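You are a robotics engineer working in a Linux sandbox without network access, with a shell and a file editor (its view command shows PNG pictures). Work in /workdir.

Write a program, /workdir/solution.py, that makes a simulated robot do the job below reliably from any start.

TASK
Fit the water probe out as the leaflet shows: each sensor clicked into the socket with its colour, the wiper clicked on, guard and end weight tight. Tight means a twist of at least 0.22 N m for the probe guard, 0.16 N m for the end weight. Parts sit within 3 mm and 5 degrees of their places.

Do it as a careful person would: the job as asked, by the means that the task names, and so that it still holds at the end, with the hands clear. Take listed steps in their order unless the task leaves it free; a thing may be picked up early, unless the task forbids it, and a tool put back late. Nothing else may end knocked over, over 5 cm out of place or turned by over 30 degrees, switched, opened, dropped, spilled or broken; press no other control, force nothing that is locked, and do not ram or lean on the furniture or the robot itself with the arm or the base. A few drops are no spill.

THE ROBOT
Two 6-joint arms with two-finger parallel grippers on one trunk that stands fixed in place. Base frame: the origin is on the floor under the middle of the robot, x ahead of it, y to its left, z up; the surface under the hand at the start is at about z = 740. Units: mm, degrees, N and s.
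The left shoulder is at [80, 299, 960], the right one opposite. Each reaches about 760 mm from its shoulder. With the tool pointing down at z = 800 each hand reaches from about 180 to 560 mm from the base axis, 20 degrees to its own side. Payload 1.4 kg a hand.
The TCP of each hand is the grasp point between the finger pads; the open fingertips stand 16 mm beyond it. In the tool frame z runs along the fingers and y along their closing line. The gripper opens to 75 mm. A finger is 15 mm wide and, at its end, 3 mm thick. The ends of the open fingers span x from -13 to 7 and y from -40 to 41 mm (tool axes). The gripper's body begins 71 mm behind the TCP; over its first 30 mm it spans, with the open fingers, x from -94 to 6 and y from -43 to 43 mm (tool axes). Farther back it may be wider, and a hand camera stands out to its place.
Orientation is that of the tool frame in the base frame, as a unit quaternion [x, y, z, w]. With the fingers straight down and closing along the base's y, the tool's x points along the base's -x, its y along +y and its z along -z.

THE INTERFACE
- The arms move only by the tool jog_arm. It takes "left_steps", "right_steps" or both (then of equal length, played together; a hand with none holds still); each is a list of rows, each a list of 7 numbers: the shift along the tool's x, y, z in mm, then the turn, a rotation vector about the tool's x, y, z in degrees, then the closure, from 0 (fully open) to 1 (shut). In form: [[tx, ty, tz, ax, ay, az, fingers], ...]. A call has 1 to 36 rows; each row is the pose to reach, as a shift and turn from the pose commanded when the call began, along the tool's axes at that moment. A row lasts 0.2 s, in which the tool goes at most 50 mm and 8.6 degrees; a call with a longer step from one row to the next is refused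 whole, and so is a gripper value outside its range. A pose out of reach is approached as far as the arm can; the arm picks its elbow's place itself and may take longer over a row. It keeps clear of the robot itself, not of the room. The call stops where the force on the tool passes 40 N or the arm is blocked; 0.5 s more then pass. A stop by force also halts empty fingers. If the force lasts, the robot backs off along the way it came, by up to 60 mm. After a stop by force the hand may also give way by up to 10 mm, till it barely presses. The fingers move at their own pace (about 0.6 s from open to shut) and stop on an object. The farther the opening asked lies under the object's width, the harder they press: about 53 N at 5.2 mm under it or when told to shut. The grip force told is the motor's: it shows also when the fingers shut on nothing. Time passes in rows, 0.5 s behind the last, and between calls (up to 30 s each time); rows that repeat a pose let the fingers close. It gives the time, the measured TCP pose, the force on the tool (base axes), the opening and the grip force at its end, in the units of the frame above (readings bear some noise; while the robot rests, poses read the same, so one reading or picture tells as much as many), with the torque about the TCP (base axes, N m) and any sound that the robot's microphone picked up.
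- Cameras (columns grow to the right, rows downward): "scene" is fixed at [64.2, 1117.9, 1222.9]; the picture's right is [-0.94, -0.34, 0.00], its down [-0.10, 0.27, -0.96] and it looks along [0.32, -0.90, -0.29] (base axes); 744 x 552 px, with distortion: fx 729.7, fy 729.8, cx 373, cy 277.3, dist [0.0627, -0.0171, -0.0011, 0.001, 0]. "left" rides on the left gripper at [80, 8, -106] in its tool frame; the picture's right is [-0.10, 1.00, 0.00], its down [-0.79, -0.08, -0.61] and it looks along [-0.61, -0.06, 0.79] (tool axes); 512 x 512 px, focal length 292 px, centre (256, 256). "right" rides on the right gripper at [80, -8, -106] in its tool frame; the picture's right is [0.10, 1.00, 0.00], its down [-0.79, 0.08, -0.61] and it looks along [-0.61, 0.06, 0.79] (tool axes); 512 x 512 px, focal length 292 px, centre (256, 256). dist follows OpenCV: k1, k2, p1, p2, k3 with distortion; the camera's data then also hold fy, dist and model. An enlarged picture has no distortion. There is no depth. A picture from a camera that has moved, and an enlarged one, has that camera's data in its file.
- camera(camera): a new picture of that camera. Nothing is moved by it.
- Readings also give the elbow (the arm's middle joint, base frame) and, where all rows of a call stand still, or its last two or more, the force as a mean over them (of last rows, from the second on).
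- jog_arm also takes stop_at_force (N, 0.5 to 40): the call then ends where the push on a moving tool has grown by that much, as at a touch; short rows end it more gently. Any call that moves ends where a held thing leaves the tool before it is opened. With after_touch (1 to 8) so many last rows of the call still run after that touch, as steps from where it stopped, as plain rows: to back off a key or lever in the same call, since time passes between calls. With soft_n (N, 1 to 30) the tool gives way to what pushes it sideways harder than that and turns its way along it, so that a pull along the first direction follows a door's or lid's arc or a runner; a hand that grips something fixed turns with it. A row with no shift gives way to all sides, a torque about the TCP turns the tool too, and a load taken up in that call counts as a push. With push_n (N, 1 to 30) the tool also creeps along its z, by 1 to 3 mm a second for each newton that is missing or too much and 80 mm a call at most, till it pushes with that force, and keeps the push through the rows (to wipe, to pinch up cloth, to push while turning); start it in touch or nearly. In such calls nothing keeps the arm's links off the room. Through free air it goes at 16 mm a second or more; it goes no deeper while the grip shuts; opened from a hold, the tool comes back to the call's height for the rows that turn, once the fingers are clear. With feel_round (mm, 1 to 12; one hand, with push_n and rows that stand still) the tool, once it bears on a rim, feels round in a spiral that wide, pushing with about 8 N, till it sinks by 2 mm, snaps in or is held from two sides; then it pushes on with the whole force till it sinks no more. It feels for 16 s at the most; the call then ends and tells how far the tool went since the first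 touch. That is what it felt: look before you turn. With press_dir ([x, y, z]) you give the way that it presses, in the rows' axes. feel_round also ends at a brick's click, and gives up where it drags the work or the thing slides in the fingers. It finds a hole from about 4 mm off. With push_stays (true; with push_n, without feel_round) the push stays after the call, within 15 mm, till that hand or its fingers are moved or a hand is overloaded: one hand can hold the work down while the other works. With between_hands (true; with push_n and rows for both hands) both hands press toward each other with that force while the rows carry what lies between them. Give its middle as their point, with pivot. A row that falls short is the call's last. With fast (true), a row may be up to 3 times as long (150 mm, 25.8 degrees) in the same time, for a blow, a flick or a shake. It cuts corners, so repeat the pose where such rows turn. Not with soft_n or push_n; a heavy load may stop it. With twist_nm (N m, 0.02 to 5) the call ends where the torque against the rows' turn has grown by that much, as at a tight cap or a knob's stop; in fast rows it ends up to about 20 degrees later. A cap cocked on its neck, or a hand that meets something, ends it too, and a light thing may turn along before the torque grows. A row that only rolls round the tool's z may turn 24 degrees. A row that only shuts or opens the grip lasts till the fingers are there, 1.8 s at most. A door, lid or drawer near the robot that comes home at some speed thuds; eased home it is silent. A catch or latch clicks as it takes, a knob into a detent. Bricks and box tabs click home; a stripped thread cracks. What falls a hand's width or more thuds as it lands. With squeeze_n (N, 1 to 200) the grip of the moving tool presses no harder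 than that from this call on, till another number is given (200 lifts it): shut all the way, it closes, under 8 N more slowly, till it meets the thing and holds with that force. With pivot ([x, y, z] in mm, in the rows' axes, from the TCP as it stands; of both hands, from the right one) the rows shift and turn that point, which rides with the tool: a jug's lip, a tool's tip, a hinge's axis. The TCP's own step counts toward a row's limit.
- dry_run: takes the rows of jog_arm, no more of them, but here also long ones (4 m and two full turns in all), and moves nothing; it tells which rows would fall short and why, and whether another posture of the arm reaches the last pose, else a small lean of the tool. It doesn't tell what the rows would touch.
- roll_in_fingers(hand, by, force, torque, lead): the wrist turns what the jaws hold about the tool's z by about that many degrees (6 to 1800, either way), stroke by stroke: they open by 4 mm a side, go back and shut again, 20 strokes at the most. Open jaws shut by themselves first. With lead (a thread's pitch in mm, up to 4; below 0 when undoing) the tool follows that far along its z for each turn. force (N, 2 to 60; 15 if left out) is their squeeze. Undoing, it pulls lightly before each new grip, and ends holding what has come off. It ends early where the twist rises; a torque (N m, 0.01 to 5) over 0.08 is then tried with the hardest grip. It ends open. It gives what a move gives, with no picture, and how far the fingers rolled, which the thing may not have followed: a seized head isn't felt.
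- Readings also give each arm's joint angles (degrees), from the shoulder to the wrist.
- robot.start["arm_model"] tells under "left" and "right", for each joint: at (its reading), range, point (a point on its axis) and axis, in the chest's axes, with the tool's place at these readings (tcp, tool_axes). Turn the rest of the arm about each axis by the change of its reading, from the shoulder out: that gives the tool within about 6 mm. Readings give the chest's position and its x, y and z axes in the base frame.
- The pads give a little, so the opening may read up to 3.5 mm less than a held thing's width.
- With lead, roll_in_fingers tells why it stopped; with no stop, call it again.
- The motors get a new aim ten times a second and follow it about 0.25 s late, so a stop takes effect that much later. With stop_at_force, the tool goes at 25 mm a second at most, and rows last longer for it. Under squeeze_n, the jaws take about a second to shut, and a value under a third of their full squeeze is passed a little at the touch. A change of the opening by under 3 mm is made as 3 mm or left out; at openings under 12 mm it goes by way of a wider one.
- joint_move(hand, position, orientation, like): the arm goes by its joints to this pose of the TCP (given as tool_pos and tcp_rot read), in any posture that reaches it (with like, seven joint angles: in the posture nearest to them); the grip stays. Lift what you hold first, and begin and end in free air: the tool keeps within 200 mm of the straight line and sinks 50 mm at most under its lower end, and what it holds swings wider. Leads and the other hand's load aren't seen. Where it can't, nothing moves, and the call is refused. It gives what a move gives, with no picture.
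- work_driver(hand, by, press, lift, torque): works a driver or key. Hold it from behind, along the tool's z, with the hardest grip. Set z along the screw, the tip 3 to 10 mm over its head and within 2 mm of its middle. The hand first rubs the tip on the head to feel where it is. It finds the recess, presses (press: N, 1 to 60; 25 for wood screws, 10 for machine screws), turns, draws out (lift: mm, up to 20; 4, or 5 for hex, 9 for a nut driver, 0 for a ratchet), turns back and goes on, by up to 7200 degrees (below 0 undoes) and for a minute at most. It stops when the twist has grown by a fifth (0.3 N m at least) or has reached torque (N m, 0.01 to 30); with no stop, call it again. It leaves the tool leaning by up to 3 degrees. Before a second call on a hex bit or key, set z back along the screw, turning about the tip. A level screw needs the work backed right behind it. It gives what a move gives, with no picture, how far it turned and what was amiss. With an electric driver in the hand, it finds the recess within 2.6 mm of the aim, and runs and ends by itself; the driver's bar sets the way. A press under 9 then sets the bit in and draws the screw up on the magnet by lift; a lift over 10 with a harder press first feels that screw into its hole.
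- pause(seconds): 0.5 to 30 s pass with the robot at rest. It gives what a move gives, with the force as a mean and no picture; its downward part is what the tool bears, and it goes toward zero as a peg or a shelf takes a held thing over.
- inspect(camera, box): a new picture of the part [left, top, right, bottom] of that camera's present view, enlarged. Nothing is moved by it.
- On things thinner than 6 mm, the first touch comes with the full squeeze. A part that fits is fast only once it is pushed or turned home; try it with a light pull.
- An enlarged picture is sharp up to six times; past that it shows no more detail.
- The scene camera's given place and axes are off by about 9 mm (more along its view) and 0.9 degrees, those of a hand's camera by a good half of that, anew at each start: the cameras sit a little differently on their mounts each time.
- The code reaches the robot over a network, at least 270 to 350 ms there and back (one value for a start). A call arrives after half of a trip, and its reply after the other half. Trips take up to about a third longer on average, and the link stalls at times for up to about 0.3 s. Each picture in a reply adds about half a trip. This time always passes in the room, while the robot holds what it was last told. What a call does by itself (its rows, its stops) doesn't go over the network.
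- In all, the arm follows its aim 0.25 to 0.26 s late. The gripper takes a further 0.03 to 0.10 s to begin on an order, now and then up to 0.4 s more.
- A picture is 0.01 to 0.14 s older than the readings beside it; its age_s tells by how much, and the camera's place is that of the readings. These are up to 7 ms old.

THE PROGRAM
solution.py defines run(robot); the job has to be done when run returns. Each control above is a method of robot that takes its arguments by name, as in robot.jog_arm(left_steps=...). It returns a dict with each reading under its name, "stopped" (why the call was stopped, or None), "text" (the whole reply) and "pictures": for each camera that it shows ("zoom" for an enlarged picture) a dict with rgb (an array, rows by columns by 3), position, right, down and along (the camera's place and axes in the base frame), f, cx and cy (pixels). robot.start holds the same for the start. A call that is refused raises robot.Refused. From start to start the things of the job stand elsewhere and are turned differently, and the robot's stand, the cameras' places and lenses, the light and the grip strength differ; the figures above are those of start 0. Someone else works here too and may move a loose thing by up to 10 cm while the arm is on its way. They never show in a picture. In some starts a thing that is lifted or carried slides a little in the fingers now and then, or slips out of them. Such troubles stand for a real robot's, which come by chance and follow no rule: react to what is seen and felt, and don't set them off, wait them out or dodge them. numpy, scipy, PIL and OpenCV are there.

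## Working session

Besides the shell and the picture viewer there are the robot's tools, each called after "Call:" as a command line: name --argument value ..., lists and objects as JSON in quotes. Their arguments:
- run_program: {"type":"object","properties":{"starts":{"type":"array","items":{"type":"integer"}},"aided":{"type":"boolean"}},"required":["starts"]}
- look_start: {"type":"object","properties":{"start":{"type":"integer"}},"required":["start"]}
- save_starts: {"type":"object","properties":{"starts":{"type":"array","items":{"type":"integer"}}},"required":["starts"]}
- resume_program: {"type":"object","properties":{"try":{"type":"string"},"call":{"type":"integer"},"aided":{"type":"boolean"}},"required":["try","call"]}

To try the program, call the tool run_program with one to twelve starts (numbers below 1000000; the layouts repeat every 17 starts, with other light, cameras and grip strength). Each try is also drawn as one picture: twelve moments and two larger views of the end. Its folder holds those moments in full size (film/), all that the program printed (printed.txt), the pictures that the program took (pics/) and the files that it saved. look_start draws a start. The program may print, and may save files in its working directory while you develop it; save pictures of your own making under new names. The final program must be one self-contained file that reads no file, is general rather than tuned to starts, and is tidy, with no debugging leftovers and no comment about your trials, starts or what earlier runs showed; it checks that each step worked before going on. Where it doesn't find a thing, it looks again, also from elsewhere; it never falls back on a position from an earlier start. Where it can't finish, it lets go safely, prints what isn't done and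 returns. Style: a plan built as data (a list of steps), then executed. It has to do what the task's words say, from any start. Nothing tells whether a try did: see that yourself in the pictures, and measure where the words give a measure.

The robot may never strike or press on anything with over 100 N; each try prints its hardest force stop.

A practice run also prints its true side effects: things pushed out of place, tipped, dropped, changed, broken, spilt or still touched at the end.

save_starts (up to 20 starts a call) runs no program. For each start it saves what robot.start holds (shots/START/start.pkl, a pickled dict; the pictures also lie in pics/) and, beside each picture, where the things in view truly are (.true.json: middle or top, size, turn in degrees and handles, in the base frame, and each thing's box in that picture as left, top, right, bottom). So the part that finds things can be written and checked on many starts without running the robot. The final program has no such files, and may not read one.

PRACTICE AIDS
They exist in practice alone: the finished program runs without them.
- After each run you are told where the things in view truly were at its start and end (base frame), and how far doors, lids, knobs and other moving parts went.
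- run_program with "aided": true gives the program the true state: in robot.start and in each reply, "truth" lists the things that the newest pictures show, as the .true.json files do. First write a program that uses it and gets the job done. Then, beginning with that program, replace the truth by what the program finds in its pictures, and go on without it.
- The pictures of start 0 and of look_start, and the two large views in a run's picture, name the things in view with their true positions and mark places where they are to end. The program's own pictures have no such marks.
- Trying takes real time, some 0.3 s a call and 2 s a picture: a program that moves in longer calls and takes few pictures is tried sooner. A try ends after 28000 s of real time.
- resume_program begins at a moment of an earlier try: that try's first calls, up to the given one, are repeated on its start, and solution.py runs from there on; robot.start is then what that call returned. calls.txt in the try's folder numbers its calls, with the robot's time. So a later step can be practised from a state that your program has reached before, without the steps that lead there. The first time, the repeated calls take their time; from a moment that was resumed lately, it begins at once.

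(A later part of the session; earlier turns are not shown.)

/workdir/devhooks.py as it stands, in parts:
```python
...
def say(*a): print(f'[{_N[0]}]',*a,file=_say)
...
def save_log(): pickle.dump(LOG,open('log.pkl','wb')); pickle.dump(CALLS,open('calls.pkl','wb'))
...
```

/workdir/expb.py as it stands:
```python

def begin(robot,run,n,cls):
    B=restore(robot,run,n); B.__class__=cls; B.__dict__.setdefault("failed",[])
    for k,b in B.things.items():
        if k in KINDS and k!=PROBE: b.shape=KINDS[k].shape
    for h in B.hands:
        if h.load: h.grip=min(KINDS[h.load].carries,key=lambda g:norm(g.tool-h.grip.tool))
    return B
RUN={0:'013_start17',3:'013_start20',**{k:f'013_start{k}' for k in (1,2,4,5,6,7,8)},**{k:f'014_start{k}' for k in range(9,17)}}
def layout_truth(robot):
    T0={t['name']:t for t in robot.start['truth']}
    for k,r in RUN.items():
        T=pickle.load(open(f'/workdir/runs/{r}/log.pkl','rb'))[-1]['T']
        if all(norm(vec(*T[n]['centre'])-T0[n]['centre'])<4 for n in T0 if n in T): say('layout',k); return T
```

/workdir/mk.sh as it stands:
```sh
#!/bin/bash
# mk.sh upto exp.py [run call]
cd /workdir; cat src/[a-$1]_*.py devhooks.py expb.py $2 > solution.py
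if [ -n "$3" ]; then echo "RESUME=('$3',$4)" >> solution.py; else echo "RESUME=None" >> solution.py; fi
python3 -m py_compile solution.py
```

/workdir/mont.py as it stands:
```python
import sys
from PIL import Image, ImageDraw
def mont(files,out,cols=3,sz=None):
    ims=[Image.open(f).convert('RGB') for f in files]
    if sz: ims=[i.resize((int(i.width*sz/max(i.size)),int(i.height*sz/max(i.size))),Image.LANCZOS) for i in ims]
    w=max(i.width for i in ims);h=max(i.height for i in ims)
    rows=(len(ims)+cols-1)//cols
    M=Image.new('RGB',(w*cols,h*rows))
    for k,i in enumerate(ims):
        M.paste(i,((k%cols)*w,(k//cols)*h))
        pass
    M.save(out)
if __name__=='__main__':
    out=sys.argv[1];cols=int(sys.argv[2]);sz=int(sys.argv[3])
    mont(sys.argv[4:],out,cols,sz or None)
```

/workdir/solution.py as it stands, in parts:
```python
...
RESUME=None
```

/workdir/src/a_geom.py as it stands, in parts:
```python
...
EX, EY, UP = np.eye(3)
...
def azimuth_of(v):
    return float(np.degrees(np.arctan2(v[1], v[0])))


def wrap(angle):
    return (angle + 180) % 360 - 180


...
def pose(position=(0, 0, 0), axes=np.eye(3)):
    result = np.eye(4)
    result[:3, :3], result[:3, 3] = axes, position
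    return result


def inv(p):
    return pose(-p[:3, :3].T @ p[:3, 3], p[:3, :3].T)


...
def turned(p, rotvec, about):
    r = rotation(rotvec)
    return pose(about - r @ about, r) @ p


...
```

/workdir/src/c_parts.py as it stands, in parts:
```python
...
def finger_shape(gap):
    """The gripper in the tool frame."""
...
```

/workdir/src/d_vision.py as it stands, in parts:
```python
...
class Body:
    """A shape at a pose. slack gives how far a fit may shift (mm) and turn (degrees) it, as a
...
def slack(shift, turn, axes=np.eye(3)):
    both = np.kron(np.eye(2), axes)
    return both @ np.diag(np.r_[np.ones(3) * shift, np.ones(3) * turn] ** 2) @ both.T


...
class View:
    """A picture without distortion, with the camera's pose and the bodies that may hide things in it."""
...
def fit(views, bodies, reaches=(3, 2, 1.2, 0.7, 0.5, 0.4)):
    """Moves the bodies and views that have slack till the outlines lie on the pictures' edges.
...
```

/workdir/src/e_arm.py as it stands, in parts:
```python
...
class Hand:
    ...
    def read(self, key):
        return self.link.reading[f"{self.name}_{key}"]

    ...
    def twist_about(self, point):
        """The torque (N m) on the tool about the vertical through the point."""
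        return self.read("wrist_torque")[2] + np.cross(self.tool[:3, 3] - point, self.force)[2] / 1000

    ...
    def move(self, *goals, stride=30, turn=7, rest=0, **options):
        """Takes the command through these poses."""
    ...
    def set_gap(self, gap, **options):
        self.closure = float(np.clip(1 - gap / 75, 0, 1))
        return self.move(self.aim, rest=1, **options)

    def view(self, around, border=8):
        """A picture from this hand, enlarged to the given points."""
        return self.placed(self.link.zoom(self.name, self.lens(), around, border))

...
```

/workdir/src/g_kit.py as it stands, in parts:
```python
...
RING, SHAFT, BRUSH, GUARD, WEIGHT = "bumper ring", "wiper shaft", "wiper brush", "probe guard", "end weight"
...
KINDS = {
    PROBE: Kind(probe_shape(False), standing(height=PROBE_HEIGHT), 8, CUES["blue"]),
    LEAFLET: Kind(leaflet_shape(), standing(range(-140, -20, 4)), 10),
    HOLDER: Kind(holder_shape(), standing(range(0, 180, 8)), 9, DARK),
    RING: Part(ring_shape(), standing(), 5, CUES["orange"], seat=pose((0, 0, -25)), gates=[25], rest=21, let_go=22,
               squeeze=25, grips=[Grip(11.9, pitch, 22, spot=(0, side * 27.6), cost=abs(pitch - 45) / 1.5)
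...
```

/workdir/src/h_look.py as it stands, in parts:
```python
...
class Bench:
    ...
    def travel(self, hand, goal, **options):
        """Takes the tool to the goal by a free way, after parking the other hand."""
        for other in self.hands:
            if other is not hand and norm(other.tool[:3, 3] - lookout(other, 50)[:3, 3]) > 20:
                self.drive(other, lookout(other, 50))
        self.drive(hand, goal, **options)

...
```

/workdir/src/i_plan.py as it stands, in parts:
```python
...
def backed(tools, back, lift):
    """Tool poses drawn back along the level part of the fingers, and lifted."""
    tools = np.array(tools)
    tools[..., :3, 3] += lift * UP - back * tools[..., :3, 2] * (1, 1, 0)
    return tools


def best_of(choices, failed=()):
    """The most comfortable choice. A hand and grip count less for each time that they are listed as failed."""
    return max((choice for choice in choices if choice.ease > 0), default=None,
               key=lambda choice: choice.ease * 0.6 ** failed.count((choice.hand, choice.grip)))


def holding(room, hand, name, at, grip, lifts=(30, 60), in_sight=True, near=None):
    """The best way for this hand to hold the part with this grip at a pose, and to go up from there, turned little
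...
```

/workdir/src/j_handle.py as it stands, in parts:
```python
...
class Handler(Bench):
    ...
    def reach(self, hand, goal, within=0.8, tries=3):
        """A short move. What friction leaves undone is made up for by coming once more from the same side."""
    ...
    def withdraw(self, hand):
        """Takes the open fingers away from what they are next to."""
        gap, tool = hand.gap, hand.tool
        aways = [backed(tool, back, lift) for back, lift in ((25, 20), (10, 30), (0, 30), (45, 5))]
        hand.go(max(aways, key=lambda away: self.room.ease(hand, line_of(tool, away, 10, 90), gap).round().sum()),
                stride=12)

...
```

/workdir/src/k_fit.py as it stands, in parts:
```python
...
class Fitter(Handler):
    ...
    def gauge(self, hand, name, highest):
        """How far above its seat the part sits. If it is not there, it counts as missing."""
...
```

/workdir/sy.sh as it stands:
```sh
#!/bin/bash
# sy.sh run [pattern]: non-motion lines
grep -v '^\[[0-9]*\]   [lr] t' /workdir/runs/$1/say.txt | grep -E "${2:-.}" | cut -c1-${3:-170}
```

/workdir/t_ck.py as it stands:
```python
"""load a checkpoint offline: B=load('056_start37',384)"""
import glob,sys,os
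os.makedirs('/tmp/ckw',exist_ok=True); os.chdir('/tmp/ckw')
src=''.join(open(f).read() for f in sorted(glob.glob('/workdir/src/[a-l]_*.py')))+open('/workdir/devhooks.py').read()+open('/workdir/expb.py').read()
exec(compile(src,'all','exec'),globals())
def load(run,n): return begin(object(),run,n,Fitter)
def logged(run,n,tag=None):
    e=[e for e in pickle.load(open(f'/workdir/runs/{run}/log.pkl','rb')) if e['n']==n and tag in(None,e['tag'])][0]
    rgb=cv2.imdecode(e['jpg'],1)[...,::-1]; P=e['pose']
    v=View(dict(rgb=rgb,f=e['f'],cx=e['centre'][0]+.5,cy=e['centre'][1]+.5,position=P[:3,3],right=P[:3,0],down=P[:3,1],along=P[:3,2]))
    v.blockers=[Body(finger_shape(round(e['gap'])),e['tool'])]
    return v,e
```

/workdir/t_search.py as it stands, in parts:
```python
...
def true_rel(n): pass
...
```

Call:
run_program --starts '[37,38,43,44,45,46]' --aided true

```text
start 37: the program ran to its end; ended at 1048 s after 634 calls; force stops 0; side effects: none; picture: runs/058_start37/film.png
truly, at the start (base frame, mm): bumper ring middle [357.0, -27.0, 745.0], turned -64.0 degrees; green oxygen sensor middle [531.0, 250.0, 783.0], turned -112.0 degrees; blue acidity sensor middle [517.0, 217.0, 783.0], turned -112.0 degrees; yellow turbidity sensor middle [504.0, 184.0, 783.0], turned -112.0 degrees; red conductivity sensor middle [490.0, 150.0, 783.0], turned -112.0 degrees; wiper shaft middle [477.0, 117.0, 795.0], turned -112.0 degrees; wiper brush middle [460.0, 74.0, 780.0], turned -112.0 degrees; probe guard middle [627.0, -101.0, 769.0], turned 145.0 degrees; end weight middle [450.0, -197.0, 750.0], turned -59.0 degrees; silicone bung middle [470.0, 515.0, 753.0], turned -90.0 degrees; filter funnel middle [540.0, 575.0, 779.0], turned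 -90.0 degrees; funnel lid middle [535.0, 455.0, 753.0], turned -90.0 degrees; suction flask middle [505.0, 697.0, 795.0], turned -90.0 degrees; sensor holder middle [496.0, 163.0, 765.0], turned -112.0 degrees
truly, at the end (base frame, mm): bumper ring middle [510.0, -41.0, 830.0], turned -74.0 degrees; green oxygen sensor middle [522.0, -52.0, 877.0], turned -145.0 degrees; blue acidity sensor middle [498.0, -29.0, 877.0], turned -148.0 degrees; yellow turbidity sensor middle [522.0, -29.0, 877.0], turned -168.0 degrees; red conductivity sensor middle [498.0, -52.0, 877.0], turned -114.0 degrees; wiper shaft middle [510.0, -40.0, 889.0], turned -163.0 degrees; wiper brush middle [509.0, -47.0, 931.0], turned -95.0 degrees; probe guard middle [510.0, -40.0, 902.0], turned -153.0 degrees; end weight middle [510.0, -40.0, 971.0], turned -45.0 degrees; silicone bung middle [470.0, 515.0, 753.0], turned -90.0 degrees
The probe is fitted out.

start 38: the program ran to its end; ended at 977 s after 597 calls; force stops 0; side effects: none; picture: runs/058_start38/film.png
truly, at the start (base frame, mm): bumper ring middle [523.0, -282.0, 745.0], turned 63.0 degrees; green oxygen sensor middle [500.0, 262.0, 783.0], turned -103.0 degrees; blue acidity sensor middle [492.0, 227.0, 783.0], turned -103.0 degrees; yellow turbidity sensor middle [484.0, 192.0, 783.0], turned -103.0 degrees; red conductivity sensor middle [476.0, 157.0, 783.0], turned -103.0 degrees; wiper shaft middle [468.0, 122.0, 795.0], turned -103.0 degrees; wiper brush middle [457.0, 76.0, 780.0], turned -103.0 degrees; probe guard middle [540.0, -150.0, 769.0], turned 82.0 degrees; end weight middle [657.0, -3.0, 750.0], turned 26.0 degrees; funnel lid middle [585.0, 555.0, 753.0], turned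 -90.0 degrees
truly, at the end (base frame, mm): bumper ring middle [560.0, 60.0, 830.0], turned 99.0 degrees; green oxygen sensor middle [572.0, 48.0, 877.0], turned -124.0 degrees; blue acidity sensor middle [548.0, 71.0, 877.0], turned -138.0 degrees; yellow turbidity sensor middle [572.0, 71.0, 877.0], turned -163.0 degrees; red conductivity sensor middle [548.0, 48.0, 877.0], turned -100.0 degrees; wiper shaft middle [560.0, 60.0, 889.0], turned -76.0 degrees; wiper brush middle [560.0, 53.0, 931.0], turned -91.0 degrees; probe guard middle [560.0, 60.0, 902.0], turned -151.0 degrees; end weight middle [560.0, 60.0, 971.0], turned 30.0 degrees
The probe is fitted out.

start 43: the program ran to its end; ended at 1055 s after 632 calls; force stops 0; side effects: none; picture: runs/058_start43/film.png
truly, at the start (base frame, mm): bumper ring middle [387.0, -39.0, 745.0], turned 122.0 degrees; green oxygen sensor middle [452.0, 284.0, 783.0], turned -129.0 degrees; blue acidity sensor middle [429.0, 256.0, 783.0], turned -129.0 degrees; yellow turbidity sensor middle [407.0, 228.0, 783.0], turned -129.0 degrees; red conductivity sensor middle [384.0, 200.0, 783.0], turned -129.0 degrees; wiper shaft middle [361.0, 172.0, 795.0], turned -129.0 degrees; wiper brush middle [332.0, 136.0, 780.0], turned -129.0 degrees; probe guard middle [550.0, -159.0, 769.0], turned -170.0 degrees; end weight middle [622.0, 64.0, 750.0], turned 3.0 degrees; sensor holder middle [393.0, 211.0, 765.0], turned -129.0 degrees
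truly, at the end (base frame, mm): bumper ring middle [510.0, 109.0, 830.0], turned 143.0 degrees; green oxygen sensor middle [522.0, 98.0, 877.0], turned -143.0 degrees; blue acidity sensor middle [498.0, 121.0, 877.0], turned -170.0 degrees; yellow turbidity sensor middle [522.0, 121.0, 877.0], turned 168.0 degrees; red conductivity sensor middle [498.0, 98.0, 877.0], turned -119.0 degrees; wiper shaft middle [510.0, 110.0, 889.0], turned -104.0 degrees; wiper brush middle [510.0, 103.0, 931.0], turned -90.0 degrees; probe guard middle [510.0, 110.0, 902.0], turned -152.0 degrees; end weight middle [510.0, 110.0, 971.0], turned -36.0 degrees; sensor holder middle [393.0, 211.0, 765.0], turned -129.0 degrees
The probe is fitted out.

start 44: the program ran to its end; ended at 1143 s after 679 calls; force stops 0; side effects: none; picture: runs/058_start44/film.png
truly, at the start (base frame, mm): bumper ring middle [528.0, 7.0, 745.0], turned 142.0 degrees; green oxygen sensor middle [302.0, 602.0, 783.0], turned -67.0 degrees; blue acidity sensor middle [316.0, 569.0, 783.0], turned -67.0 degrees; yellow turbidity sensor middle [330.0, 536.0, 783.0], turned -67.0 degrees; red conductivity sensor middle [344.0, 502.0, 783.0], turned -67.0 degrees; wiper shaft middle [357.0, 469.0, 795.0], turned -67.0 degrees; wiper brush middle [376.0, 426.0, 780.0], turned -67.0 degrees; probe guard middle [556.0, 227.0, 769.0], turned -156.0 degrees; end weight middle [512.0, 433.0, 750.0], turned -138.0 degrees; funnel lid middle [92.0, 665.0, 753.0], turned -45.0 degrees; sensor holder middle [338.0, 515.0, 765.0], turned -67.0 degrees; filter funnel middle [11.0, 753.0, 779.0], turned -45.0 degrees; suction flask middle [-101.0, 815.0, 795.0], turned -45.0 degrees
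truly, at the end (base frame, mm): bumper ring middle [424.0, 297.0, 830.0], turned 167.0 degrees; green oxygen sensor middle [441.0, 297.0, 877.0], turned -122.0 degrees; blue acidity sensor middle [408.0, 297.0, 877.0], turned -122.0 degrees; yellow turbidity sensor middle [424.0, 314.0, 877.0], turned -136.0 degrees; red conductivity sensor middle [424.0, 280.0, 877.0], turned -77.0 degrees; wiper shaft middle [424.0, 297.0, 889.0], turned -143.0 degrees; wiper brush middle [429.0, 292.0, 931.0], turned -47.0 degrees; probe guard middle [424.0, 297.0, 902.0], turned 141.0 degrees; end weight middle [424.0, 297.0, 971.0], turned -163.0 degrees; sensor holder middle [339.0, 515.0, 765.0], turned -67.0 degrees; funnel lid middle [92.0, 665.0, 753.0], turned -45.0 degrees
Trying again: the probe guard is not where it was.
The probe is fitted out.

start 45: the program ran to its end; ended at 990 s after 593 calls; force stops 0; side effects: none; picture: runs/058_start45/film.png
truly, at the start (base frame, mm): bumper ring middle [686.0, -13.0, 745.0], turned 112.0 degrees; green oxygen sensor middle [550.0, 300.0, 783.0], turned -123.0 degrees; blue acidity sensor middle [530.0, 270.0, 783.0], turned -123.0 degrees; yellow turbidity sensor middle [510.0, 240.0, 783.0], turned -123.0 degrees; red conductivity sensor middle [491.0, 210.0, 783.0], turned -123.0 degrees; wiper shaft middle [471.0, 180.0, 795.0], turned -123.0 degrees; wiper brush middle [445.0, 141.0, 780.0], turned -123.0 degrees; probe guard middle [526.0, -207.0, 769.0], turned 173.0 degrees; end weight middle [420.0, -316.0, 750.0], turned -10.0 degrees; silicone bung middle [520.0, 515.0, 753.0], turned -90.0 degrees; filter funnel middle [590.0, 575.0, 779.0], turned -90.0 degrees; funnel lid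 middle [585.0, 455.0, 753.0], turned -90.0 degrees; sensor holder middle [498.0, 222.0, 765.0], turned -123.0 degrees; suction flask middle [555.0, 697.0, 795.0], turned -90.0 degrees
truly, at the end (base frame, mm): bumper ring middle [560.0, -41.0, 830.0], turned 101.0 degrees; green oxygen sensor middle [572.0, -52.0, 877.0], turned -142.0 degrees; blue acidity sensor middle [548.0, -29.0, 877.0], turned -162.0 degrees; yellow turbidity sensor middle [572.0, -29.0, 877.0], turned -176.0 degrees; red conductivity sensor middle [548.0, -52.0, 877.0], turned -120.0 degrees; wiper shaft middle [560.0, -40.0, 889.0], turned -166.0 degrees; wiper brush middle [560.0, -47.0, 931.0], turned -92.0 degrees; probe guard middle [560.0, -40.0, 902.0], turned -165.0 degrees; end weight middle [560.0, -40.0, 971.0], turned 19.0 degrees
The probe is fitted out.

start 46: the program ran to its end; ended at 969 s after 550 calls; force stops 0; side effects: none; picture: runs/058_start46/film.png
truly, at the start (base frame, mm): bumper ring middle [451.0, -437.0, 745.0], turned -137.0 degrees; green oxygen sensor middle [459.0, 266.0, 783.0], turned -92.0 degrees; blue acidity sensor middle [458.0, 230.0, 783.0], turned -92.0 degrees; yellow turbidity sensor middle [457.0, 194.0, 783.0], turned -92.0 degrees; red conductivity sensor middle [455.0, 158.0, 783.0], turned -92.0 degrees; wiper shaft middle [454.0, 122.0, 795.0], turned -92.0 degrees; wiper brush middle [452.0, 75.0, 780.0], turned -92.0 degrees; probe guard middle [602.0, -227.0, 769.0], turned 50.0 degrees; end weight middle [447.0, -314.0, 750.0], turned -51.0 degrees; silicone bung middle [520.0, 515.0, 753.0], turned -90.0 degrees; funnel lid middle [585.0, 455.0, 753.0], turned -90.0 degrees; sensor holder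 middle [456.0, 172.0, 765.0], turned -92.0 degrees; filter funnel middle [590.0, 575.0, 779.0], turned -90.0 degrees; suction flask middle [555.0, 697.0, 795.0], turned -90.0 degrees
truly, at the end (base frame, mm): bumper ring middle [560.0, -40.0, 830.0], turned -92.0 degrees; green oxygen sensor middle [572.0, -52.0, 877.0], turned -114.0 degrees; blue acidity sensor middle [548.0, -29.0, 877.0], turned -123.0 degrees; yellow turbidity sensor middle [572.0, -29.0, 877.0], turned -146.0 degrees; red conductivity sensor middle [548.0, -52.0, 877.0], turned -94.0 degrees; wiper shaft middle [560.0, -40.0, 889.0], turned -134.0 degrees; wiper brush middle [560.0, -47.0, 931.0], turned -91.0 degrees; probe guard middle [560.0, -40.0, 902.0], turned -92.0 degrees; end weight middle [560.0, -40.0, 971.0], turned -27.0 degrees
The probe is fitted out.
```

```bash
cd /workdir && for r in 058_start37 056_start37 058_start45 058_start44; do echo == $r; awk '/STEP wiper brush/{on=1} /STEP probe guard/{on=0} on' runs/$r/say.txt | grep -E 'choice|gripped|load|rel|lowered|press|gauge|probe wiper' | cut -c1-150; done | head -90
```

```text
== 058_start37
[292] choice wiper brush right 7 22 False
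[300] gripped 12.9 [-0.58 -0.32  0.57]
[303] load wiper brush 0.77 [ 0.04  1.52 -0.06] [ 0.3  -0.4  -0.03]
[305] probe wiper brush 0.85 [-0.16  1.13 -0.74] [ 0.14 -0.09  0.43]
[305] load wiper brush 0.74 [0.96 0.11 0.17] [-0.36  2.71 -0.  ]
[305] rel [ 1.1 -2.2 27.8 -2.6 -0. ] ('T', 509, -47, 945, -95, 1)
[307] probe wiper brush 0.89 [ 0.9  -0.88 -1.3 ] [0.13 0.01 0.57]
[307] load wiper brush 0.84 [-1.03  0.09  0.18] [-0.34 -2.38 -0.13]
[307] rel [-0.9 -1.4 14.4  2.3 -0.1] ('T', 510, -46, 930, -94, 3)
[309] probe wiper brush 0.89 [-0.83  1.03 -0.85] [ 0.13 -0.01  0.89]
[309] load wiper brush 0.74 [-0.51  0.07 -0.15] [-0.25 -1.43 -0.4 ]
[309] rel [ 0.9 -0.4 12.5  1.7  0.2] ('T', 511, -47, 928, -94, 1)
[311] probe wiper brush 0.88 [-0.23  1.42 -1.32] [0.16 0.   0.79]
[311] load wiper brush 0.77 [ 0.66  0.01 -0.18] [ 0.03  1.38 -0.14]
[311] rel [ 0.3  0.9 11.8 -1.5 -0.4] ('T', 512, -45, 928, -95, 1)
[313] probe wiper brush 0.88 [ 0.66 -0.21 -0.88] [ 0.25 -0.03  0.47]
[313] load wiper brush 0.83 [-0.08  0.06  0.14] [-0.25 -0.05  0.1 ]
[313] rel [-1.8 -0.9 10.1 -0.1  0.1] ('T', 510, -44, 927, -95, 1)
[315] probe wiper brush 0.87 [ 0.81 -0.64 -1.22] [0.26 0.02 0.44]
[315] load wiper brush 0.89 [ 0.09 -0.03 -0.03] [ 0.13  0.17 -0.09]
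[315] rel [ 0.3 -0.4 12.8 -0.3 -0. ] ('T', 511, -46, 929, -95, 1)
[319] lowered 7.8 0 8.0 [ 3.4 -1.9  4.1] ('T', 512, -45, 924, -94, 3)
[320] probe wiper brush 0.9 [-0.62  1.12 -1.48] [ 0.23 -0.06  0.68]
[320] load wiper brush 0.83 [-0.12  0.03  0.06] [-0.09 -0.22 -0.06]
[320] rel [-1.3  0.8  8.4  1.8  0.2] ('T', 512, -45, 924, -95, 3)
[325] lowered 7.8 2 8.8 [ 8.3 -0.9  5. ] ('T', 513, -44, 924, -95, 5)
[326] probe wiper brush 0.95 [-0.92  1.32 -0.95] [ 0.26 -0.    0.65]
[326] load wiper brush 0.85 [-0.    0.02 -0.03] [ 0.09  0.08 -0.25]
[326] rel [-3.3  1.7  8.6  3.7 -0.7] ('T', 513, -44, 924, -95, 5)
[328] probe wiper brush 0.87 [-0.38  1.31 -0.86] [ 0.27 -0.07  0.62]
[328] load wiper brush 0.77 [0.1  0.   0.08] [-0.07  0.34  0.04]
[328] rel [ 3.2  1.2  8.2 -1.2  0.4] ('T', 513, -49, 925, -96, 1)
[330] probe wiper brush 0.87 [-0.12  0.91 -1.15] [0.18 0.05 0.65]
[330] load wiper brush 0.79 [-0.   -0.01 -0.  ] [-0.03 -0.01  0.12]
[330] rel [ 2.2  0.  11.  -0.7  0.1] ('T', 511, -48, 928, -96, 1)
[332] probe wiper brush 0.88 [-0.7   0.4  -0.67] [0.18 0.03 0.65]
[332] load wiper brush 0.81 [-0.07  0.04 -0.05] [-0.12 -0.25  0.16]
[332] rel [-1.7  0.5 12.1  0.6  0.3] ('T', 512, -44, 928, -95, 2)
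[334] probe wiper brush 0.88 [-0.02  0.47 -1.05] [ 0.27 -0.01  0.56]
[334] load wiper brush 0.84 [ 1.96 -0.06 -0.74] [ 0.11  3.77 -0.05]
[334] rel [ 1.5 -1.6 12.3 -3.7 -0.1] ('T', 510, -46, 930, -95, 1)
[336] probe wiper brush 0.89 [ 0.69 -0.86 -0.62] [ 0.1  -0.1   0.52]
[336] load wiper brush 0.81 [-1.89 -0.05  0.76] [ 0.34 -3.51 -0.17]
[336] rel [-2.9  0.8 10.6  3.3 -0.4] ('T', 512, -44, 926, -95, 4)
[338] probe wiper brush 0.88 [-0.78  1.66 -0.93] [0.26 0.06 0.75]
[338] load wiper brush 0.84 [ 0.02 -0.06 -0.08] [ 0.29 -0.12 -0.24]
[338] rel [ 1.8  0.2 13.   0.5 -0.6] ('T', 511, -48, 929, -95, 2)
[342] lowered 7.8 3.5 0.7 [-7.  -1.7  2.9] ('T', 509, -47, 918, -95, 2)
[343] probe wiper brush 0.88 [-0.47  1.31 -2.06] [ 0.46 -0.06  0.49]
[343] load wiper brush 0.84 [-0.31  0.04  0.11] [-0.17 -0.59  0.45]
[343] rel [ 0.5 -2.4  2.  -0.3  2. ] ('T', 509, -47, 918, -95, 2)
[344] probe wiper brush 0.86 [-0.48  1.22 -2.05] [ 0.41 -0.07  0.52]
[346] probe wiper brush 0.86 [-0.06 -0.69 -1.31] [-0.13  0.17  0.06]
[346] press 4 [ 0.16 -0.33 -1.69] true [-0.08  0.14 -0.4 ] [-4.1 -2.2  7.6] False
[348] probe wiper brush 0.85 [ 0.37 -0.75 -0.96] [-0.11 -0.03 -0.25]
[348] press 8 [ 0.48 -0.86 -2.84] true [-0.04  0.18 -0.6 ] [-5.1 -1.9  8.2] False
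[350] probe wiper brush 0.88 [-0.11 -0.1  -0.64] [-0.17  0.02 -0.06]
[350] press 12 [ 0.58 -0.86 -4.55] true [ 0.14 -0.02 -1.7 ] [ 0.2 -2.5 13.9] True
[354] gauge wiper brush 0.84 [0.12 0.14 0.47] [ 0.07 -0.17 -5.36] ('T', 509, -47, 917, -95, 0)
== 056_start37
[305] choice wiper brush right 7 22 False
[313] gripped 12.9 [1.   0.91 0.09]
[316] load wiper brush 0.83 [-0.1  -1.16  0.21] [ 1.14 -0.71 -0.01]
[318] probe wiper brush 0.86 [-0.4   0.86 -0.31] [ 0.07 -0.    0.43]
[318] load wiper brush 0.82 [-0.2  -0.01  0.23] [ 0.2  -0.19 -0.21]
[318] rel [-0.7  1.1 29.2  0.5 -1.2] ('T', 510, -45, 946, -88, 0)
[320] probe wiper brush 0.87 [ 0.09  0.13 -1.01] [ 0.18 -0.02  0.57]
[320] load wiper brush 0.95 [ 0.12 -0.03  0.08] [0.14 0.44 0.14]
[320] rel [-0.8 -1.5 13.  -0.6  0.2] ('T', 508, -45, 929, -87, 1)
[322] probe wiper brush 0.94 [ 1.09 -0.68 -0.6 ] [ 0.28 -0.09  0.34]
[322] load wiper brush 0.9 [ 1.07 -0.03 -0.21] [ 0.02  2.66 -0.11]
[322] rel [-0.3  0.3 11.9 -2.9 -0. ] ('T', 510, -45, 929, -85, 1)
[324] probe wiper brush 0.89 [ 0.32 -0.84 -1.03] [0.01 0.1  0.77]
[324] load wiper brush 0.88 [-1.29  0.04  0.64] [-0.2  -2.67  0.14]
[324] rel [-1.1 -0.5 13.3  3.1 -0. ] ('T', 509, -45, 929, -86, 4)
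[326] probe wiper brush 0.94 [-0.57  1.17 -1.02] [0.36 0.01 0.56]
[326] load wiper brush 0.85 [-0.09  0.02 -0.18] [ 0.13 -0.4  -0.12]
[326] rel [ 0.9  1.8 11.8  0.3 -0.1] ('T', 511, -47, 928, -86, 1)
[328] probe wiper brush 0.87 [-0.66  1.47 -1.14] [0.22 0.04 0.85]
[328] load wiper brush 0.8 [ 0.08 -0.09 -0.04] [0.08 0.08 0.13]
[328] rel [ 0.  -0.5 12.8  0.4 -0.1] ('T', 509, -46, 929, -86, 1)
[332] lowered 7.8 0 7.6 [ 0.6 -1.6  4.2] ('T', 510, -45, 924, -86, 2)
[333] probe wiper brush 0.94 [-0.76  1.74 -1.45] [ 0.31 -0.01  0.59]
[333] load wiper brush 0.92 [-0.09  0.09  0.27] [-0.35  0.15  0.02]
[333] rel [-1.3  0.6  7.8  1.8 -0. ] ('T', 510, -45, 924, -86, 2)
[336] lowered 7.8 2 1.1 [ 3.8 -0.9  6.7] ('T', 511, -47, 918, -86, 1)
[337] probe wiper brush 0.94 [-0.82  1.55 -1.49] [0.43 0.03 0.44]
[337] load wiper brush 0.92 [0.04 0.13 0.04] [-0.51  0.21 -0.11]
[337] rel [ 0.3  1.   1.4 -0.7  0. ] ('T', 511, -47, 918, -86, 1)
```

```bash
cd /workdir && for d in runs/05[1-8]*; do awk -v d=$(basename $d) '/STEP wiper brush/{on=1} /STEP probe guard/{on=0} on&&/choice/{c=$5" "$6} on&&/\] look/{l=$0; sub(/.*\] \[/,"[",l)} on&&/gripped/{g=$3} on&&/\] rel/{n++; if(!r){r=$(NF-1)}} on&&/gauge/{e=$0; sub(/.*\] \[/,"[",e)} END{if(c)print d,c,"gap",g,"first",r,"rels",n,"gauge",e}' $d/say.txt; done | sed -E "s/\('T'.*917,//" | sort -k3,3n | cut -c1-120
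```

```text
051_start27 left 2 gap 12.5 first -47, rels 7 gauge [ 0.17 -0.04  0.24]  -53, 0)
051_start31 left 2 gap 12.6 first -42, rels 5 gauge [ 0.05 -0.   -1.36]  -46, 0)
058_start44 left 2 gap 12.6 first -47, rels 8 gauge [0.04 0.07 0.07]  -47, 0)
051_start24 right 7 gap 12.9 first -92, rels 8 gauge [-0.18  0.05 -0.54]  -90, 0)
051_start25 right 7 gap 12.9 first -88, rels 5 gauge [ 0.09 -0.11  0.32]  -90, 0)
051_start26 right 7 gap 12.8 first -88, rels 14 gauge [ 0.1   0.15 -1.99]  -92, 0)
056_start34 right 7 gap 13.0 first -93, rels 7 gauge [-0.09 -0.01 -1.93]  -92, 0)
056_start37 right 7 gap 12.9 first -88, rels 8 gauge [-0.11  0.09  3.52]  -86, 0)
057_start37 right 7 gap 12.9 first -92, rels 7 gauge [ 0.04 -0.03 -2.39]  -92, 0)
057_start41 right 7 gap 12.9 first -93, rels 7 gauge [ 0.01  0.38 -1.91]  -92, 0)
057_start42 right 7 gap 13.0 first -90, rels 8 gauge [-0.05  0.12 -0.57]  -91, 0)
058_start37 right 7 gap 12.9 first -95, rels 15 gauge [ 0.07 -0.17 -5.36]  -95, 0)
051_start23 right 9 gap 26.5 first -89, rels 7 gauge [ 0.13 -0.18  4.27]  -85, 0)
052_start19 left 9 gap 26.4 first -91, rels 4 gauge [ 0.09 -0.07  0.6 ]  -90, 0)
052_start30 left 9 gap 26.4 first -91, rels 6 gauge [ 0.14 -0.34 -0.83]  -91, 0)
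056_start36 left 9 gap 26.3 first -91, rels 7 gauge [ 0.09 -0.07 -0.68]  -91, 0)
056_start38 left 9 gap 26.6 first -92, rels 6 gauge [ 0.33  0.01 -0.27]  -92, 0)
057_start38 left 9 gap 26.5 first -91, rels 6 gauge [-0.02 -0.    0.21]  -91, 0)
057_start39 left 9 gap 26.1 first -92, rels 12 gauge [ 0.15 -0.13 -0.6 ]  -90, 0)
057_start40 right 9 gap 26.6 first -89, rels 5 gauge [ 0.32 -0.16  2.21]  -88, 0)
058_start38 left 9 gap 26.5 first -90, rels 5 gauge [-0.04  0.03 -0.17]  -91, 0)
058_start43 left 9 gap 26.4 first -91, rels 5 gauge [0.12 0.03 0.34]  -90, 0)
052_start18 left 11 gap 26.4 first -92, rels 7 gauge [ 0.6   0.06 -0.62]  -90, 0)
052_start29 left 11 gap 26.5 first -93, rels 8 gauge [ 0.24 -0.16  0.14]  -90, 0)
052_start33 left 11 gap 26.4 first -91, rels 8 gauge [ 0.13 -0.22 -0.66]  -90, 0)
056_start28 left 11 gap 26.5 first -94, rels 6 gauge [ 0.04 -0.07  1.42]  -90, 0)
056_start35 left 11 gap 26.5 first -92, rels 6 gauge [ 0.2   0.07 -0.27]  -91, 0)
058_start45 left 11 gap 26.6 first -91, rels 6 gauge [-0.26  0.14  0.75]  -92, 0)
058_start46 left 11 gap 26.5 first -95, rels 6 gauge [ 0.26  0.04 -0.06]  -91, 0)
```

```bash
cd /workdir && cat > /tmp/t3.py <<'EOF'
exec(open('/workdir/t_ck.py').read())
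import glob,collections
def mk(e):
    rgb=cv2.imdecode(e['jpg'],1)[...,::-1]; P=e['pose']
    v=View(dict(rgb=rgb,f=e['f'],cx=e['centre'][0]+.5,cy=e['centre'][1]+.5,position=P[:3,3],right=P[:3,0],down=P[:3,1],along=P[:3,2]))
    v.blockers=[Body(finger_shape(round(e['gap'])),e['tool'])]; return v
shape=KINDS[BRUSH].shape
for d in sorted(glob.glob('/workdir/runs/05[1-8]*')):
    try: L=pickle.load(open(d+'/log.pkl','rb'))
    except Exception: continue
    rows=[]
    for e in L:
        if e['tag']=='load' and e['name']==BRUSH:
            p=[x for x in L if x['n']==e['n'] and x['tag']=='probe']
            if not p or not e['T']: continue
            probe=p[0]['poses'][0]; v=mk(e); v.blockers.append(Body(KINDS[SHAFT].shape,probe@KINDS[SHAFT].seat))
            pyaw=90 if abs(azimuth_of(probe[:3,0])-90)<20 else 135
            true=wrap(e['T']['wiper brush']['yaw']-pyaw-180)
            def yaw(P): return wrap(azimuth_of((inv(probe)@P)[:3,0])-180)
            out=[true,yaw(e['poses'][0])]
            for spin in (3,8):
                b=Body(shape,e['poses'][0]); ax=b.pose[:3,:3]
                b.slack=slack((1,1,1),(1,1,spin),ax); fit([v],[b],(1.5,1,0.7,0.5,0.4)); out.append(yaw(b.pose))
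            rows.append(out); gap=e['gap']
    if rows:
        r=np.array(rows); err=r[:,1:]-r[:,:1]
        print(d[14:],round(gap),'true',r[[0,-1],0],'err mean',err.mean(0).round(1),'sd',err.std(0).round(1))
EOF
python3 /tmp/t3.py; for r in 051_start27 051_start23; do awk '/STEP wiper brush/{on=1} /STEP probe guard/{on=0} on' runs/$r/say.txt | grep -E '\] rel|lowered|press|gauge' | cut -c1-150 | tail -9; done
```

```text
051_start23 26 true [1. 5.] err mean [-3.8 -3.2 -2.7] sd [1.8 1.6 1.9]
051_start24 13 true [-2.  0.] err mean [1.5 1.5 1.5] sd [3. 3. 3.]
051_start25 13 true [2. 0.] err mean [-0.7 -0.1 -0. ] sd [0.8 0.3 0.3]
051_start26 13 true [ 2. -2.] err mean [-0.8 -0.6 -0.6] sd [3.7 4.  4. ]
051_start27 12 true [-2. -7.] err mean [3.8 3.9 3.9] sd [5.8 5.9 5.8]
051_start31 13 true [3. 1.] err mean [0.6 0.7 0.6] sd [2.5 2.5 2.4]
052_start18 26 true [-2.  0.] err mean [ 0.8 -1.2 -1.7] sd [1.  0.6 0.5]
052_start19 26 true [-1. -1.] err mean [1.3 2.4 2.6] sd [0.4 0.9 1.7]
052_start29 26 true [-3. -1.] err mean [2.  1.3 1.2] sd [0.6 0.3 0.3]
052_start30 26 true [-1. -1.] err mean [1.1 1.  1.1] sd [0.1 0.6 0.7]
052_start33 26 true [-1. -1.] err mean [0.5 0.3 0.2] sd [0.4 0.4 0.3]
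056_start28 26 true [-4. -2.] err mean [3.  2.2 2. ] sd [0.6 0.2 0.2]
056_start34 13 true [-3. -2.] err mean [1.5 1.6 1.6] sd [0.4 0.5 0.5]
056_start35 26 true [-2. -2.] err mean [2.  1.8 1.8] sd [0.2 0.3 0.3]
056_start36 26 true [-1. -2.] err mean [1.6 1.7 1.7] sd [0.4 0.6 0.7]
056_start37 13 true [2. 4.] err mean [-3.8 -3.6 -3.6] sd [0.4 0.5 0.5]
056_start38 27 true [-2. -2.] err mean [2.1 2.3 2.3] sd [0.2 0.5 0.5]
057_start37 13 true [-2. -1.] err mean [1.  1.3 0.4] sd [0.1 0.3 1.3]
057_start38 26 true [-1. -1.] err mean [1.3 1.7 1.7] sd [0.2 0.3 0.3]
057_start39 26 true [-2. -1.] err mean [0.6 1.1 1.5] sd [0.3 0.8 1.2]
057_start40 27 true [1. 3.] err mean [-2.1 -0.4  1. ] sd [0.3 0.7 1.6]
057_start41 13 true [-3. -2.] err mean [1.4 1.2 1.2] sd [0.6 0.8 0.8]
057_start42 13 true [ 0. -1.] err mean [-0.1  0.1  0.2] sd [0.6 0.6 0.6]
058_start37 13 true [-5. -5.] err mean [5.1 5.  5.1] sd [0.5 0.4 0.4]
058_start38 26 true [ 0. -1.] err mean [1.  1.5 1.7] sd [0.5 0.3 0.3]
058_start43 26 true [-1. -1.] err mean [0.7 0.7 0.7] sd [0.4 0.7 0.8]
058_start44 12 true [-2. -2.] err mean [1.4 1.2 0.6] sd [0.3 1.3 1.8]
058_start45 27 true [-1. -3.] err mean [2.1 3.  3.2] sd [0.5 0.4 0.4]
058_start46 26 true [-5. -3.] err mean [3.8 2.6 2.5] sd [0.4 0.5 0.6]
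[316] lowered 7.8 0 1.2 [3.  1.5 4. ] ('T', 429, 291, 919, -52, 6)
[317] rel [-0.  -0.1  2.3  0.2 -0.1] ('T', 429, 291, 919, -52, 6)
[320] press 4 [-0.2  0.1 -0.8] true [-0.34  0.31  0.03] [-1.9 -0.1  4.8] False
[322] press 8 [-0.15  1.41 -2.63] true [-0.01  0.05 -1.23] [-2.7 -0.8  6.3] False
[324] press 12 [-0.04  0.62 -3.94] true [ 0.23 -0.19 -1.58] [-5.6  0.6 11.3] False
[326] press 16 [-0.46  0.92 -4.97] true [ 0.06  0.02 -1.94] [-4.7 -0.6 15.7] False
[328] press 20 [-0.78  0.93 -7.4 ] true [ 0.17 -0.05 -2.15] [-3.9  0.8 18.5] False
[330] press 24 [ -1.63   1.25 -10.82] true [ 0.47 -0.39 -2.95] [-5.4 -0.9 20.4] True
[334] gauge wiper brush 0.8 [0.14 0.05 0.07] [ 0.17 -0.04  0.24] ('T', 428, 292, 917, -53, 0)
[312] rel [-0.7 -0.6  8.5 -0.4  0.2] ('T', 559, -46, 925, -85, 1)
[317] lowered 7.8 0 1.3 [-1.9 -0.9 -0.3] ('T', 560, -47, 919, -85, 1)
[318] rel [ 0.3  0.5  2.1 -0.  -0.1] ('T', 560, -47, 919, -85, 1)
[321] press 4 [-0.49  0.6  -1.3 ] true [ 0.5   0.11 -0.5 ] [2.3 1.9 5.5] False
[323] press 8 [-0.79  0.5  -2.69] true [ 0.6   0.05 -0.6 ] [1.5 2.  8.6] False
[325] press 12 [-0.89  0.5  -4.19] true [ 0.6   0.11 -0.75] [-0.8  0.8 11. ] False
[327] press 16 [-1.6   0.49 -5.78] true [ 0.69  0.14 -0.85] [-5.6 -2.6 13.8] False
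[329] press 20 [-2.41 -0.31 -8.37] true [ 0.66  0.18 -1.82] [-6.3 -2.7 17.5] True
[333] gauge wiper brush 0.95 [ 0.21 -0.    0.36] [ 0.13 -0.18  4.27] ('T', 561, -47, 917, -85, 0)
```

```bash
cd /workdir && ls start0/pics; ls shots | head -30 | tr '\n' ' '; python3 - <<'EOF'
import json,glob
f=sorted(glob.glob('/workdir/shots/0/**/*.true.json',recursive=True))
for x in f:
    j=json.load(open(x)); j=j if isinstance(j,list) else j.get('things',j)
    for t in j:
        if 'brush' in t['name'] or 'shaft' in t['name']: print(x[-25:],t)
EOF
python3 mont.py /tmp/m.png 4 400 runs/058_start37/dbg/0343_load* runs/058_start37/dbg/0354_gauge* runs/051_start27/dbg/0317_load* runs/051_start27/dbg/0334_gauge* runs/051_start23/dbg/0318_load* runs/051_start23/dbg/0333_gauge* $(ls runs/058_start46/dbg/*load_brush* | tail -1) $(ls runs/058_start46/dbg/*gauge_brush* | tail -1)
```

```text
000_left.json
000_left.png
000_right.json
000_right.png
000_scene.json
000_scene.png
0 1 10 11 12 13 14 15 16 2 3 4 5 6 7 8 9 0/pics/000_left.true.json {'name': 'wiper shaft', 'centre': [360.0, 190.0, 795.0], 'size': [12.0, 12.0, 102.0], 'yaw': -117.0, 'tilt': 0, 'foot_top_z': [744.0, 846.0], 'box': [169, 154, 194, 190]}
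0/pics/000_left.true.json {'name': 'wiper brush', 'centre': [338.0, 148.0, 780.0], 'size': [28.0, 14.0, 28.0], 'yaw': -117.0, 'tilt': 1, 'foot_top_z': [766.0, 794.0], 'box': [131, 140, 158, 162]}
/pics/000_right.true.json {'name': 'wiper shaft', 'centre': [360.0, 190.0, 795.0], 'size': [12.0, 12.0, 102.0], 'yaw': -117.0, 'tilt': 0, 'foot_top_z': [744.0, 846.0], 'box': [421, 200, 461, 242]}
/pics/000_right.true.json {'name': 'wiper brush', 'centre': [338.0, 148.0, 780.0], 'size': [28.0, 14.0, 28.0], 'yaw': -117.0, 'tilt': 1, 'foot_top_z': [766.0, 794.0], 'box': [395, 181, 422, 205]}
/pics/000_scene.true.json {'name': 'wiper shaft', 'centre': [360.0, 190.0, 795.0], 'size': [12.0, 12.0, 102.0], 'yaw': -117.0, 'tilt': 0, 'foot_top_z': [744.0, 846.0], 'box': [388, 334, 398, 388]}
/pics/000_scene.true.json {'name': 'wiper brush', 'centre': [338.0, 148.0, 780.0], 'size': [28.0, 14.0, 28.0], 'yaw': -117.0, 'tilt': 1, 'foot_top_z': [766.0, 794.0], 'box': [407, 358, 423, 377]}
```

View /tmp/m.png

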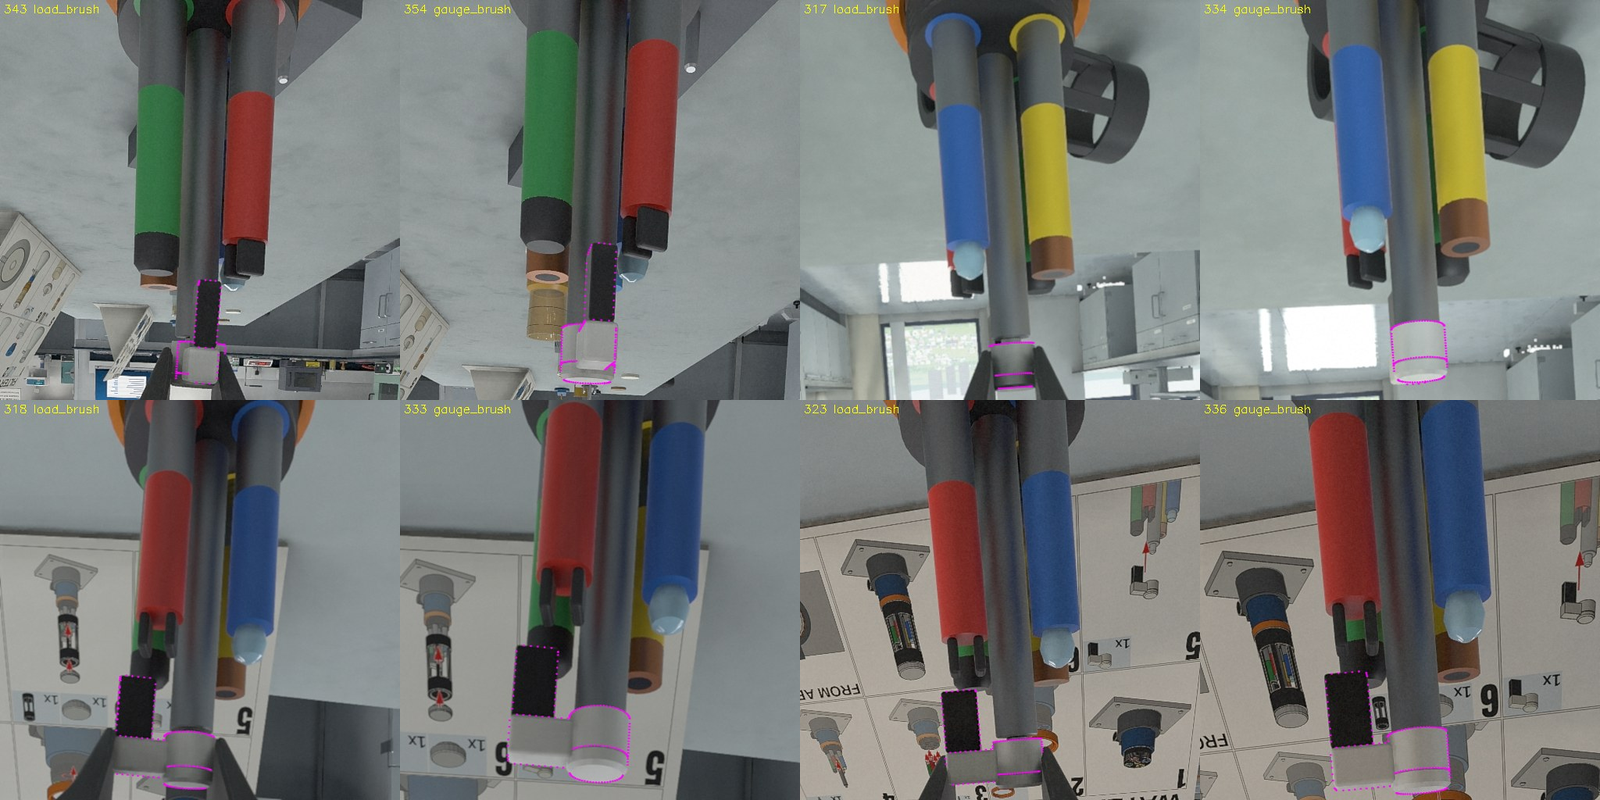

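View /workdir/start0/pics/000_scene.png

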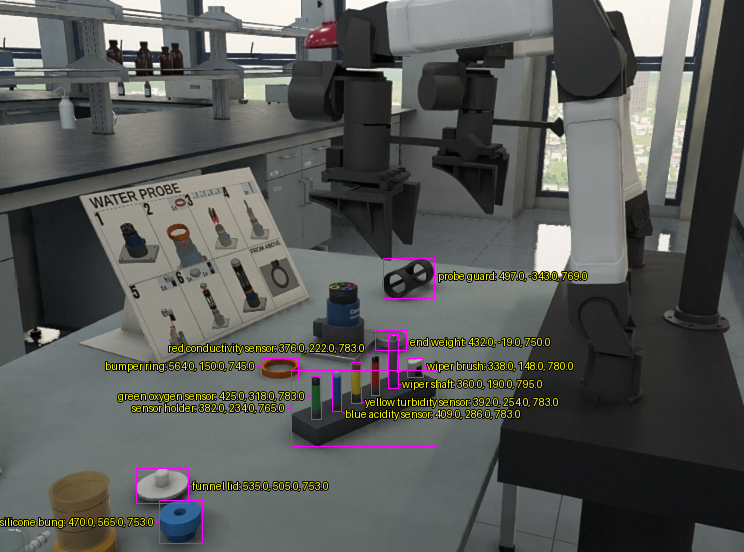

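```bash
cd /workdir && ls runs/058_start37/ck | tr '\n' ' '; cat > exp30.py <<'EOF'

def run(robot):
    B=begin(robot,*RESUME,Fitter)
    try:
        c=best_of(holding(B.room,h,BRUSH,B.things[BRUSH].pose,g) for h in B.hands for g in KINDS[BRUSH].grips[8:])
        h=c.hand; say('choice',h.name,c.ease); h.closure=1-c.grip.opening/75
        B.travel(h,backed(c.tool,25,15)); B.fitted.remove(BRUSH); B.gauge(h,BRUSH,3)
        tool=B.seat_seen@inv(B.things[BRUSH].pose)@c.tool; axis=B.seat_seen[:3,3]
        B.reach(h,tool); h.set_gap(0,squeeze_n=200)
        for k in range(4):
            h.move(turned(h.aim,4*UP,axis),rest=1); h.view([axis]); say('turn',k,h.twist_about(axis),true_rel(BRUSH),true_rel(SHAFT))
        h.set_gap(c.grip.opening); B.withdraw(h); B.gauge(h,BRUSH,3)
    except Exception: say(traceback.format_exc()[-900:])
    save_log()
EOF
./mk.sh l exp30.py 058_start37 354
```

```text
136.pkl 172.pkl 208.pkl 240.pkl 292.pkl 354.pkl 54.pkl 543.pkl 96.pkl 
```

Call:
resume_program --try "058_start37" --call 354 --aided true

```text
start 37: the program ran to its end; ended at 529 s after 17 calls; force stops 0; side effects: none; picture: runs/059_start37/film.png
truly, at the start (base frame, mm): bumper ring middle [357.0, -27.0, 745.0], turned -64.0 degrees; green oxygen sensor middle [531.0, 250.0, 783.0], turned -112.0 degrees; blue acidity sensor middle [517.0, 217.0, 783.0], turned -112.0 degrees; yellow turbidity sensor middle [504.0, 184.0, 783.0], turned -112.0 degrees; red conductivity sensor middle [490.0, 150.0, 783.0], turned -112.0 degrees; wiper shaft middle [477.0, 117.0, 795.0], turned -112.0 degrees; wiper brush middle [460.0, 74.0, 780.0], turned -112.0 degrees; probe guard middle [627.0, -101.0, 769.0], turned 145.0 degrees; end weight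 middle [450.0, -197.0, 750.0], turned -59.0 degrees; silicone bung middle [470.0, 515.0, 753.0], turned -90.0 degrees; filter funnel middle [540.0, 575.0, 779.0], turned -90.0 degrees; funnel lid middle [535.0, 455.0, 753.0], turned -90.0 degrees; suction flask middle [505.0, 697.0, 795.0], turned -90.0 degrees; sensor holder middle [496.0, 163.0, 765.0], turned -112.0 degrees
truly, at the end (base frame, mm): bumper ring middle [510.0, -41.0, 830.0], turned -74.0 degrees; green oxygen sensor middle [522.0, -52.0, 877.0], turned -145.0 degrees; blue acidity sensor middle [498.0, -29.0, 877.0], turned -148.0 degrees; yellow turbidity sensor middle [522.0, -29.0, 877.0], turned -168.0 degrees; red conductivity sensor middle [498.0, -52.0, 877.0], turned -114.0 degrees; wiper shaft middle [510.0, -40.0, 889.0], turned -145.0 degrees; wiper brush middle [511.0, -47.0, 931.0], turned -78.0 degrees; probe guard middle [627.0, -101.0, 769.0], turned 145.0 degrees; end weight middle [450.0, -197.0, 750.0], turned -59.0 degrees; sensor holder middle [497.0, 162.0, 765.0], turned -111.0 degrees; probe leaflet middle [835.0, -103.0, 873.0], turned -96.0 degrees; silicone bung middle [470.0, 515.0, 753.0], turned -90.0 degrees
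```

```bash
cd /workdir && ./sy.sh 059_start37 'turn|gauge|choice|Trace|Error' 200; grep -i 'heard\|pop\|snap' runs/059_start37/say.txt | cut -c1-200; for r in 058_start37 058_start38 058_start43; do ./sy.sh $r 'gauge wiper shaft' 200; done
```

```text
[354] choice right 7.779535987860016
[356] gauge wiper brush 0.97 [ 0.18 -0.13  0.38] [-0.1  -0.22 -5.09] ('T', 509, -47, 917, -95, 0)
[362] turn 0 -0.11848311723830583 ('T', 510, -47, 917, -90, 0) ('T', 510, -40, 838, -158, 0)
[364] turn 1 -0.14659745141542482 ('T', 510, -47, 917, -87, 0) ('T', 510, -40, 838, -155, 0)
[366] turn 2 -0.0865176616225739 ('T', 511, -47, 917, -82, 0) ('T', 510, -40, 838, -150, 0)
[368] turn 3 -0.13762129463617115 ('T', 511, -47, 917, -78, 0) ('T', 510, -40, 838, -146, 0)
[371] gauge wiper brush 0.77 [0.08 0.21 0.31] [ 0.1  -0.18  0.97] ('T', 511, -47, 917, -78, 0)
[292] gauge wiper shaft 0.97 [0.14 0.13 0.54] [-0.39 -0.11  0.02] ('T', 510, -40, 838, -163, 0)
[329] gauge wiper shaft 1.0 [-0.15  0.02  0.27] [ 0.    0.1  -0.05] ('T', 560, 60, 838, -76, 0)
[306] gauge wiper shaft 1.0 [-0.14  0.11  0.06] [-0.1   0.15  0.05] ('T', 510, 110, 838, -105, 0)
```

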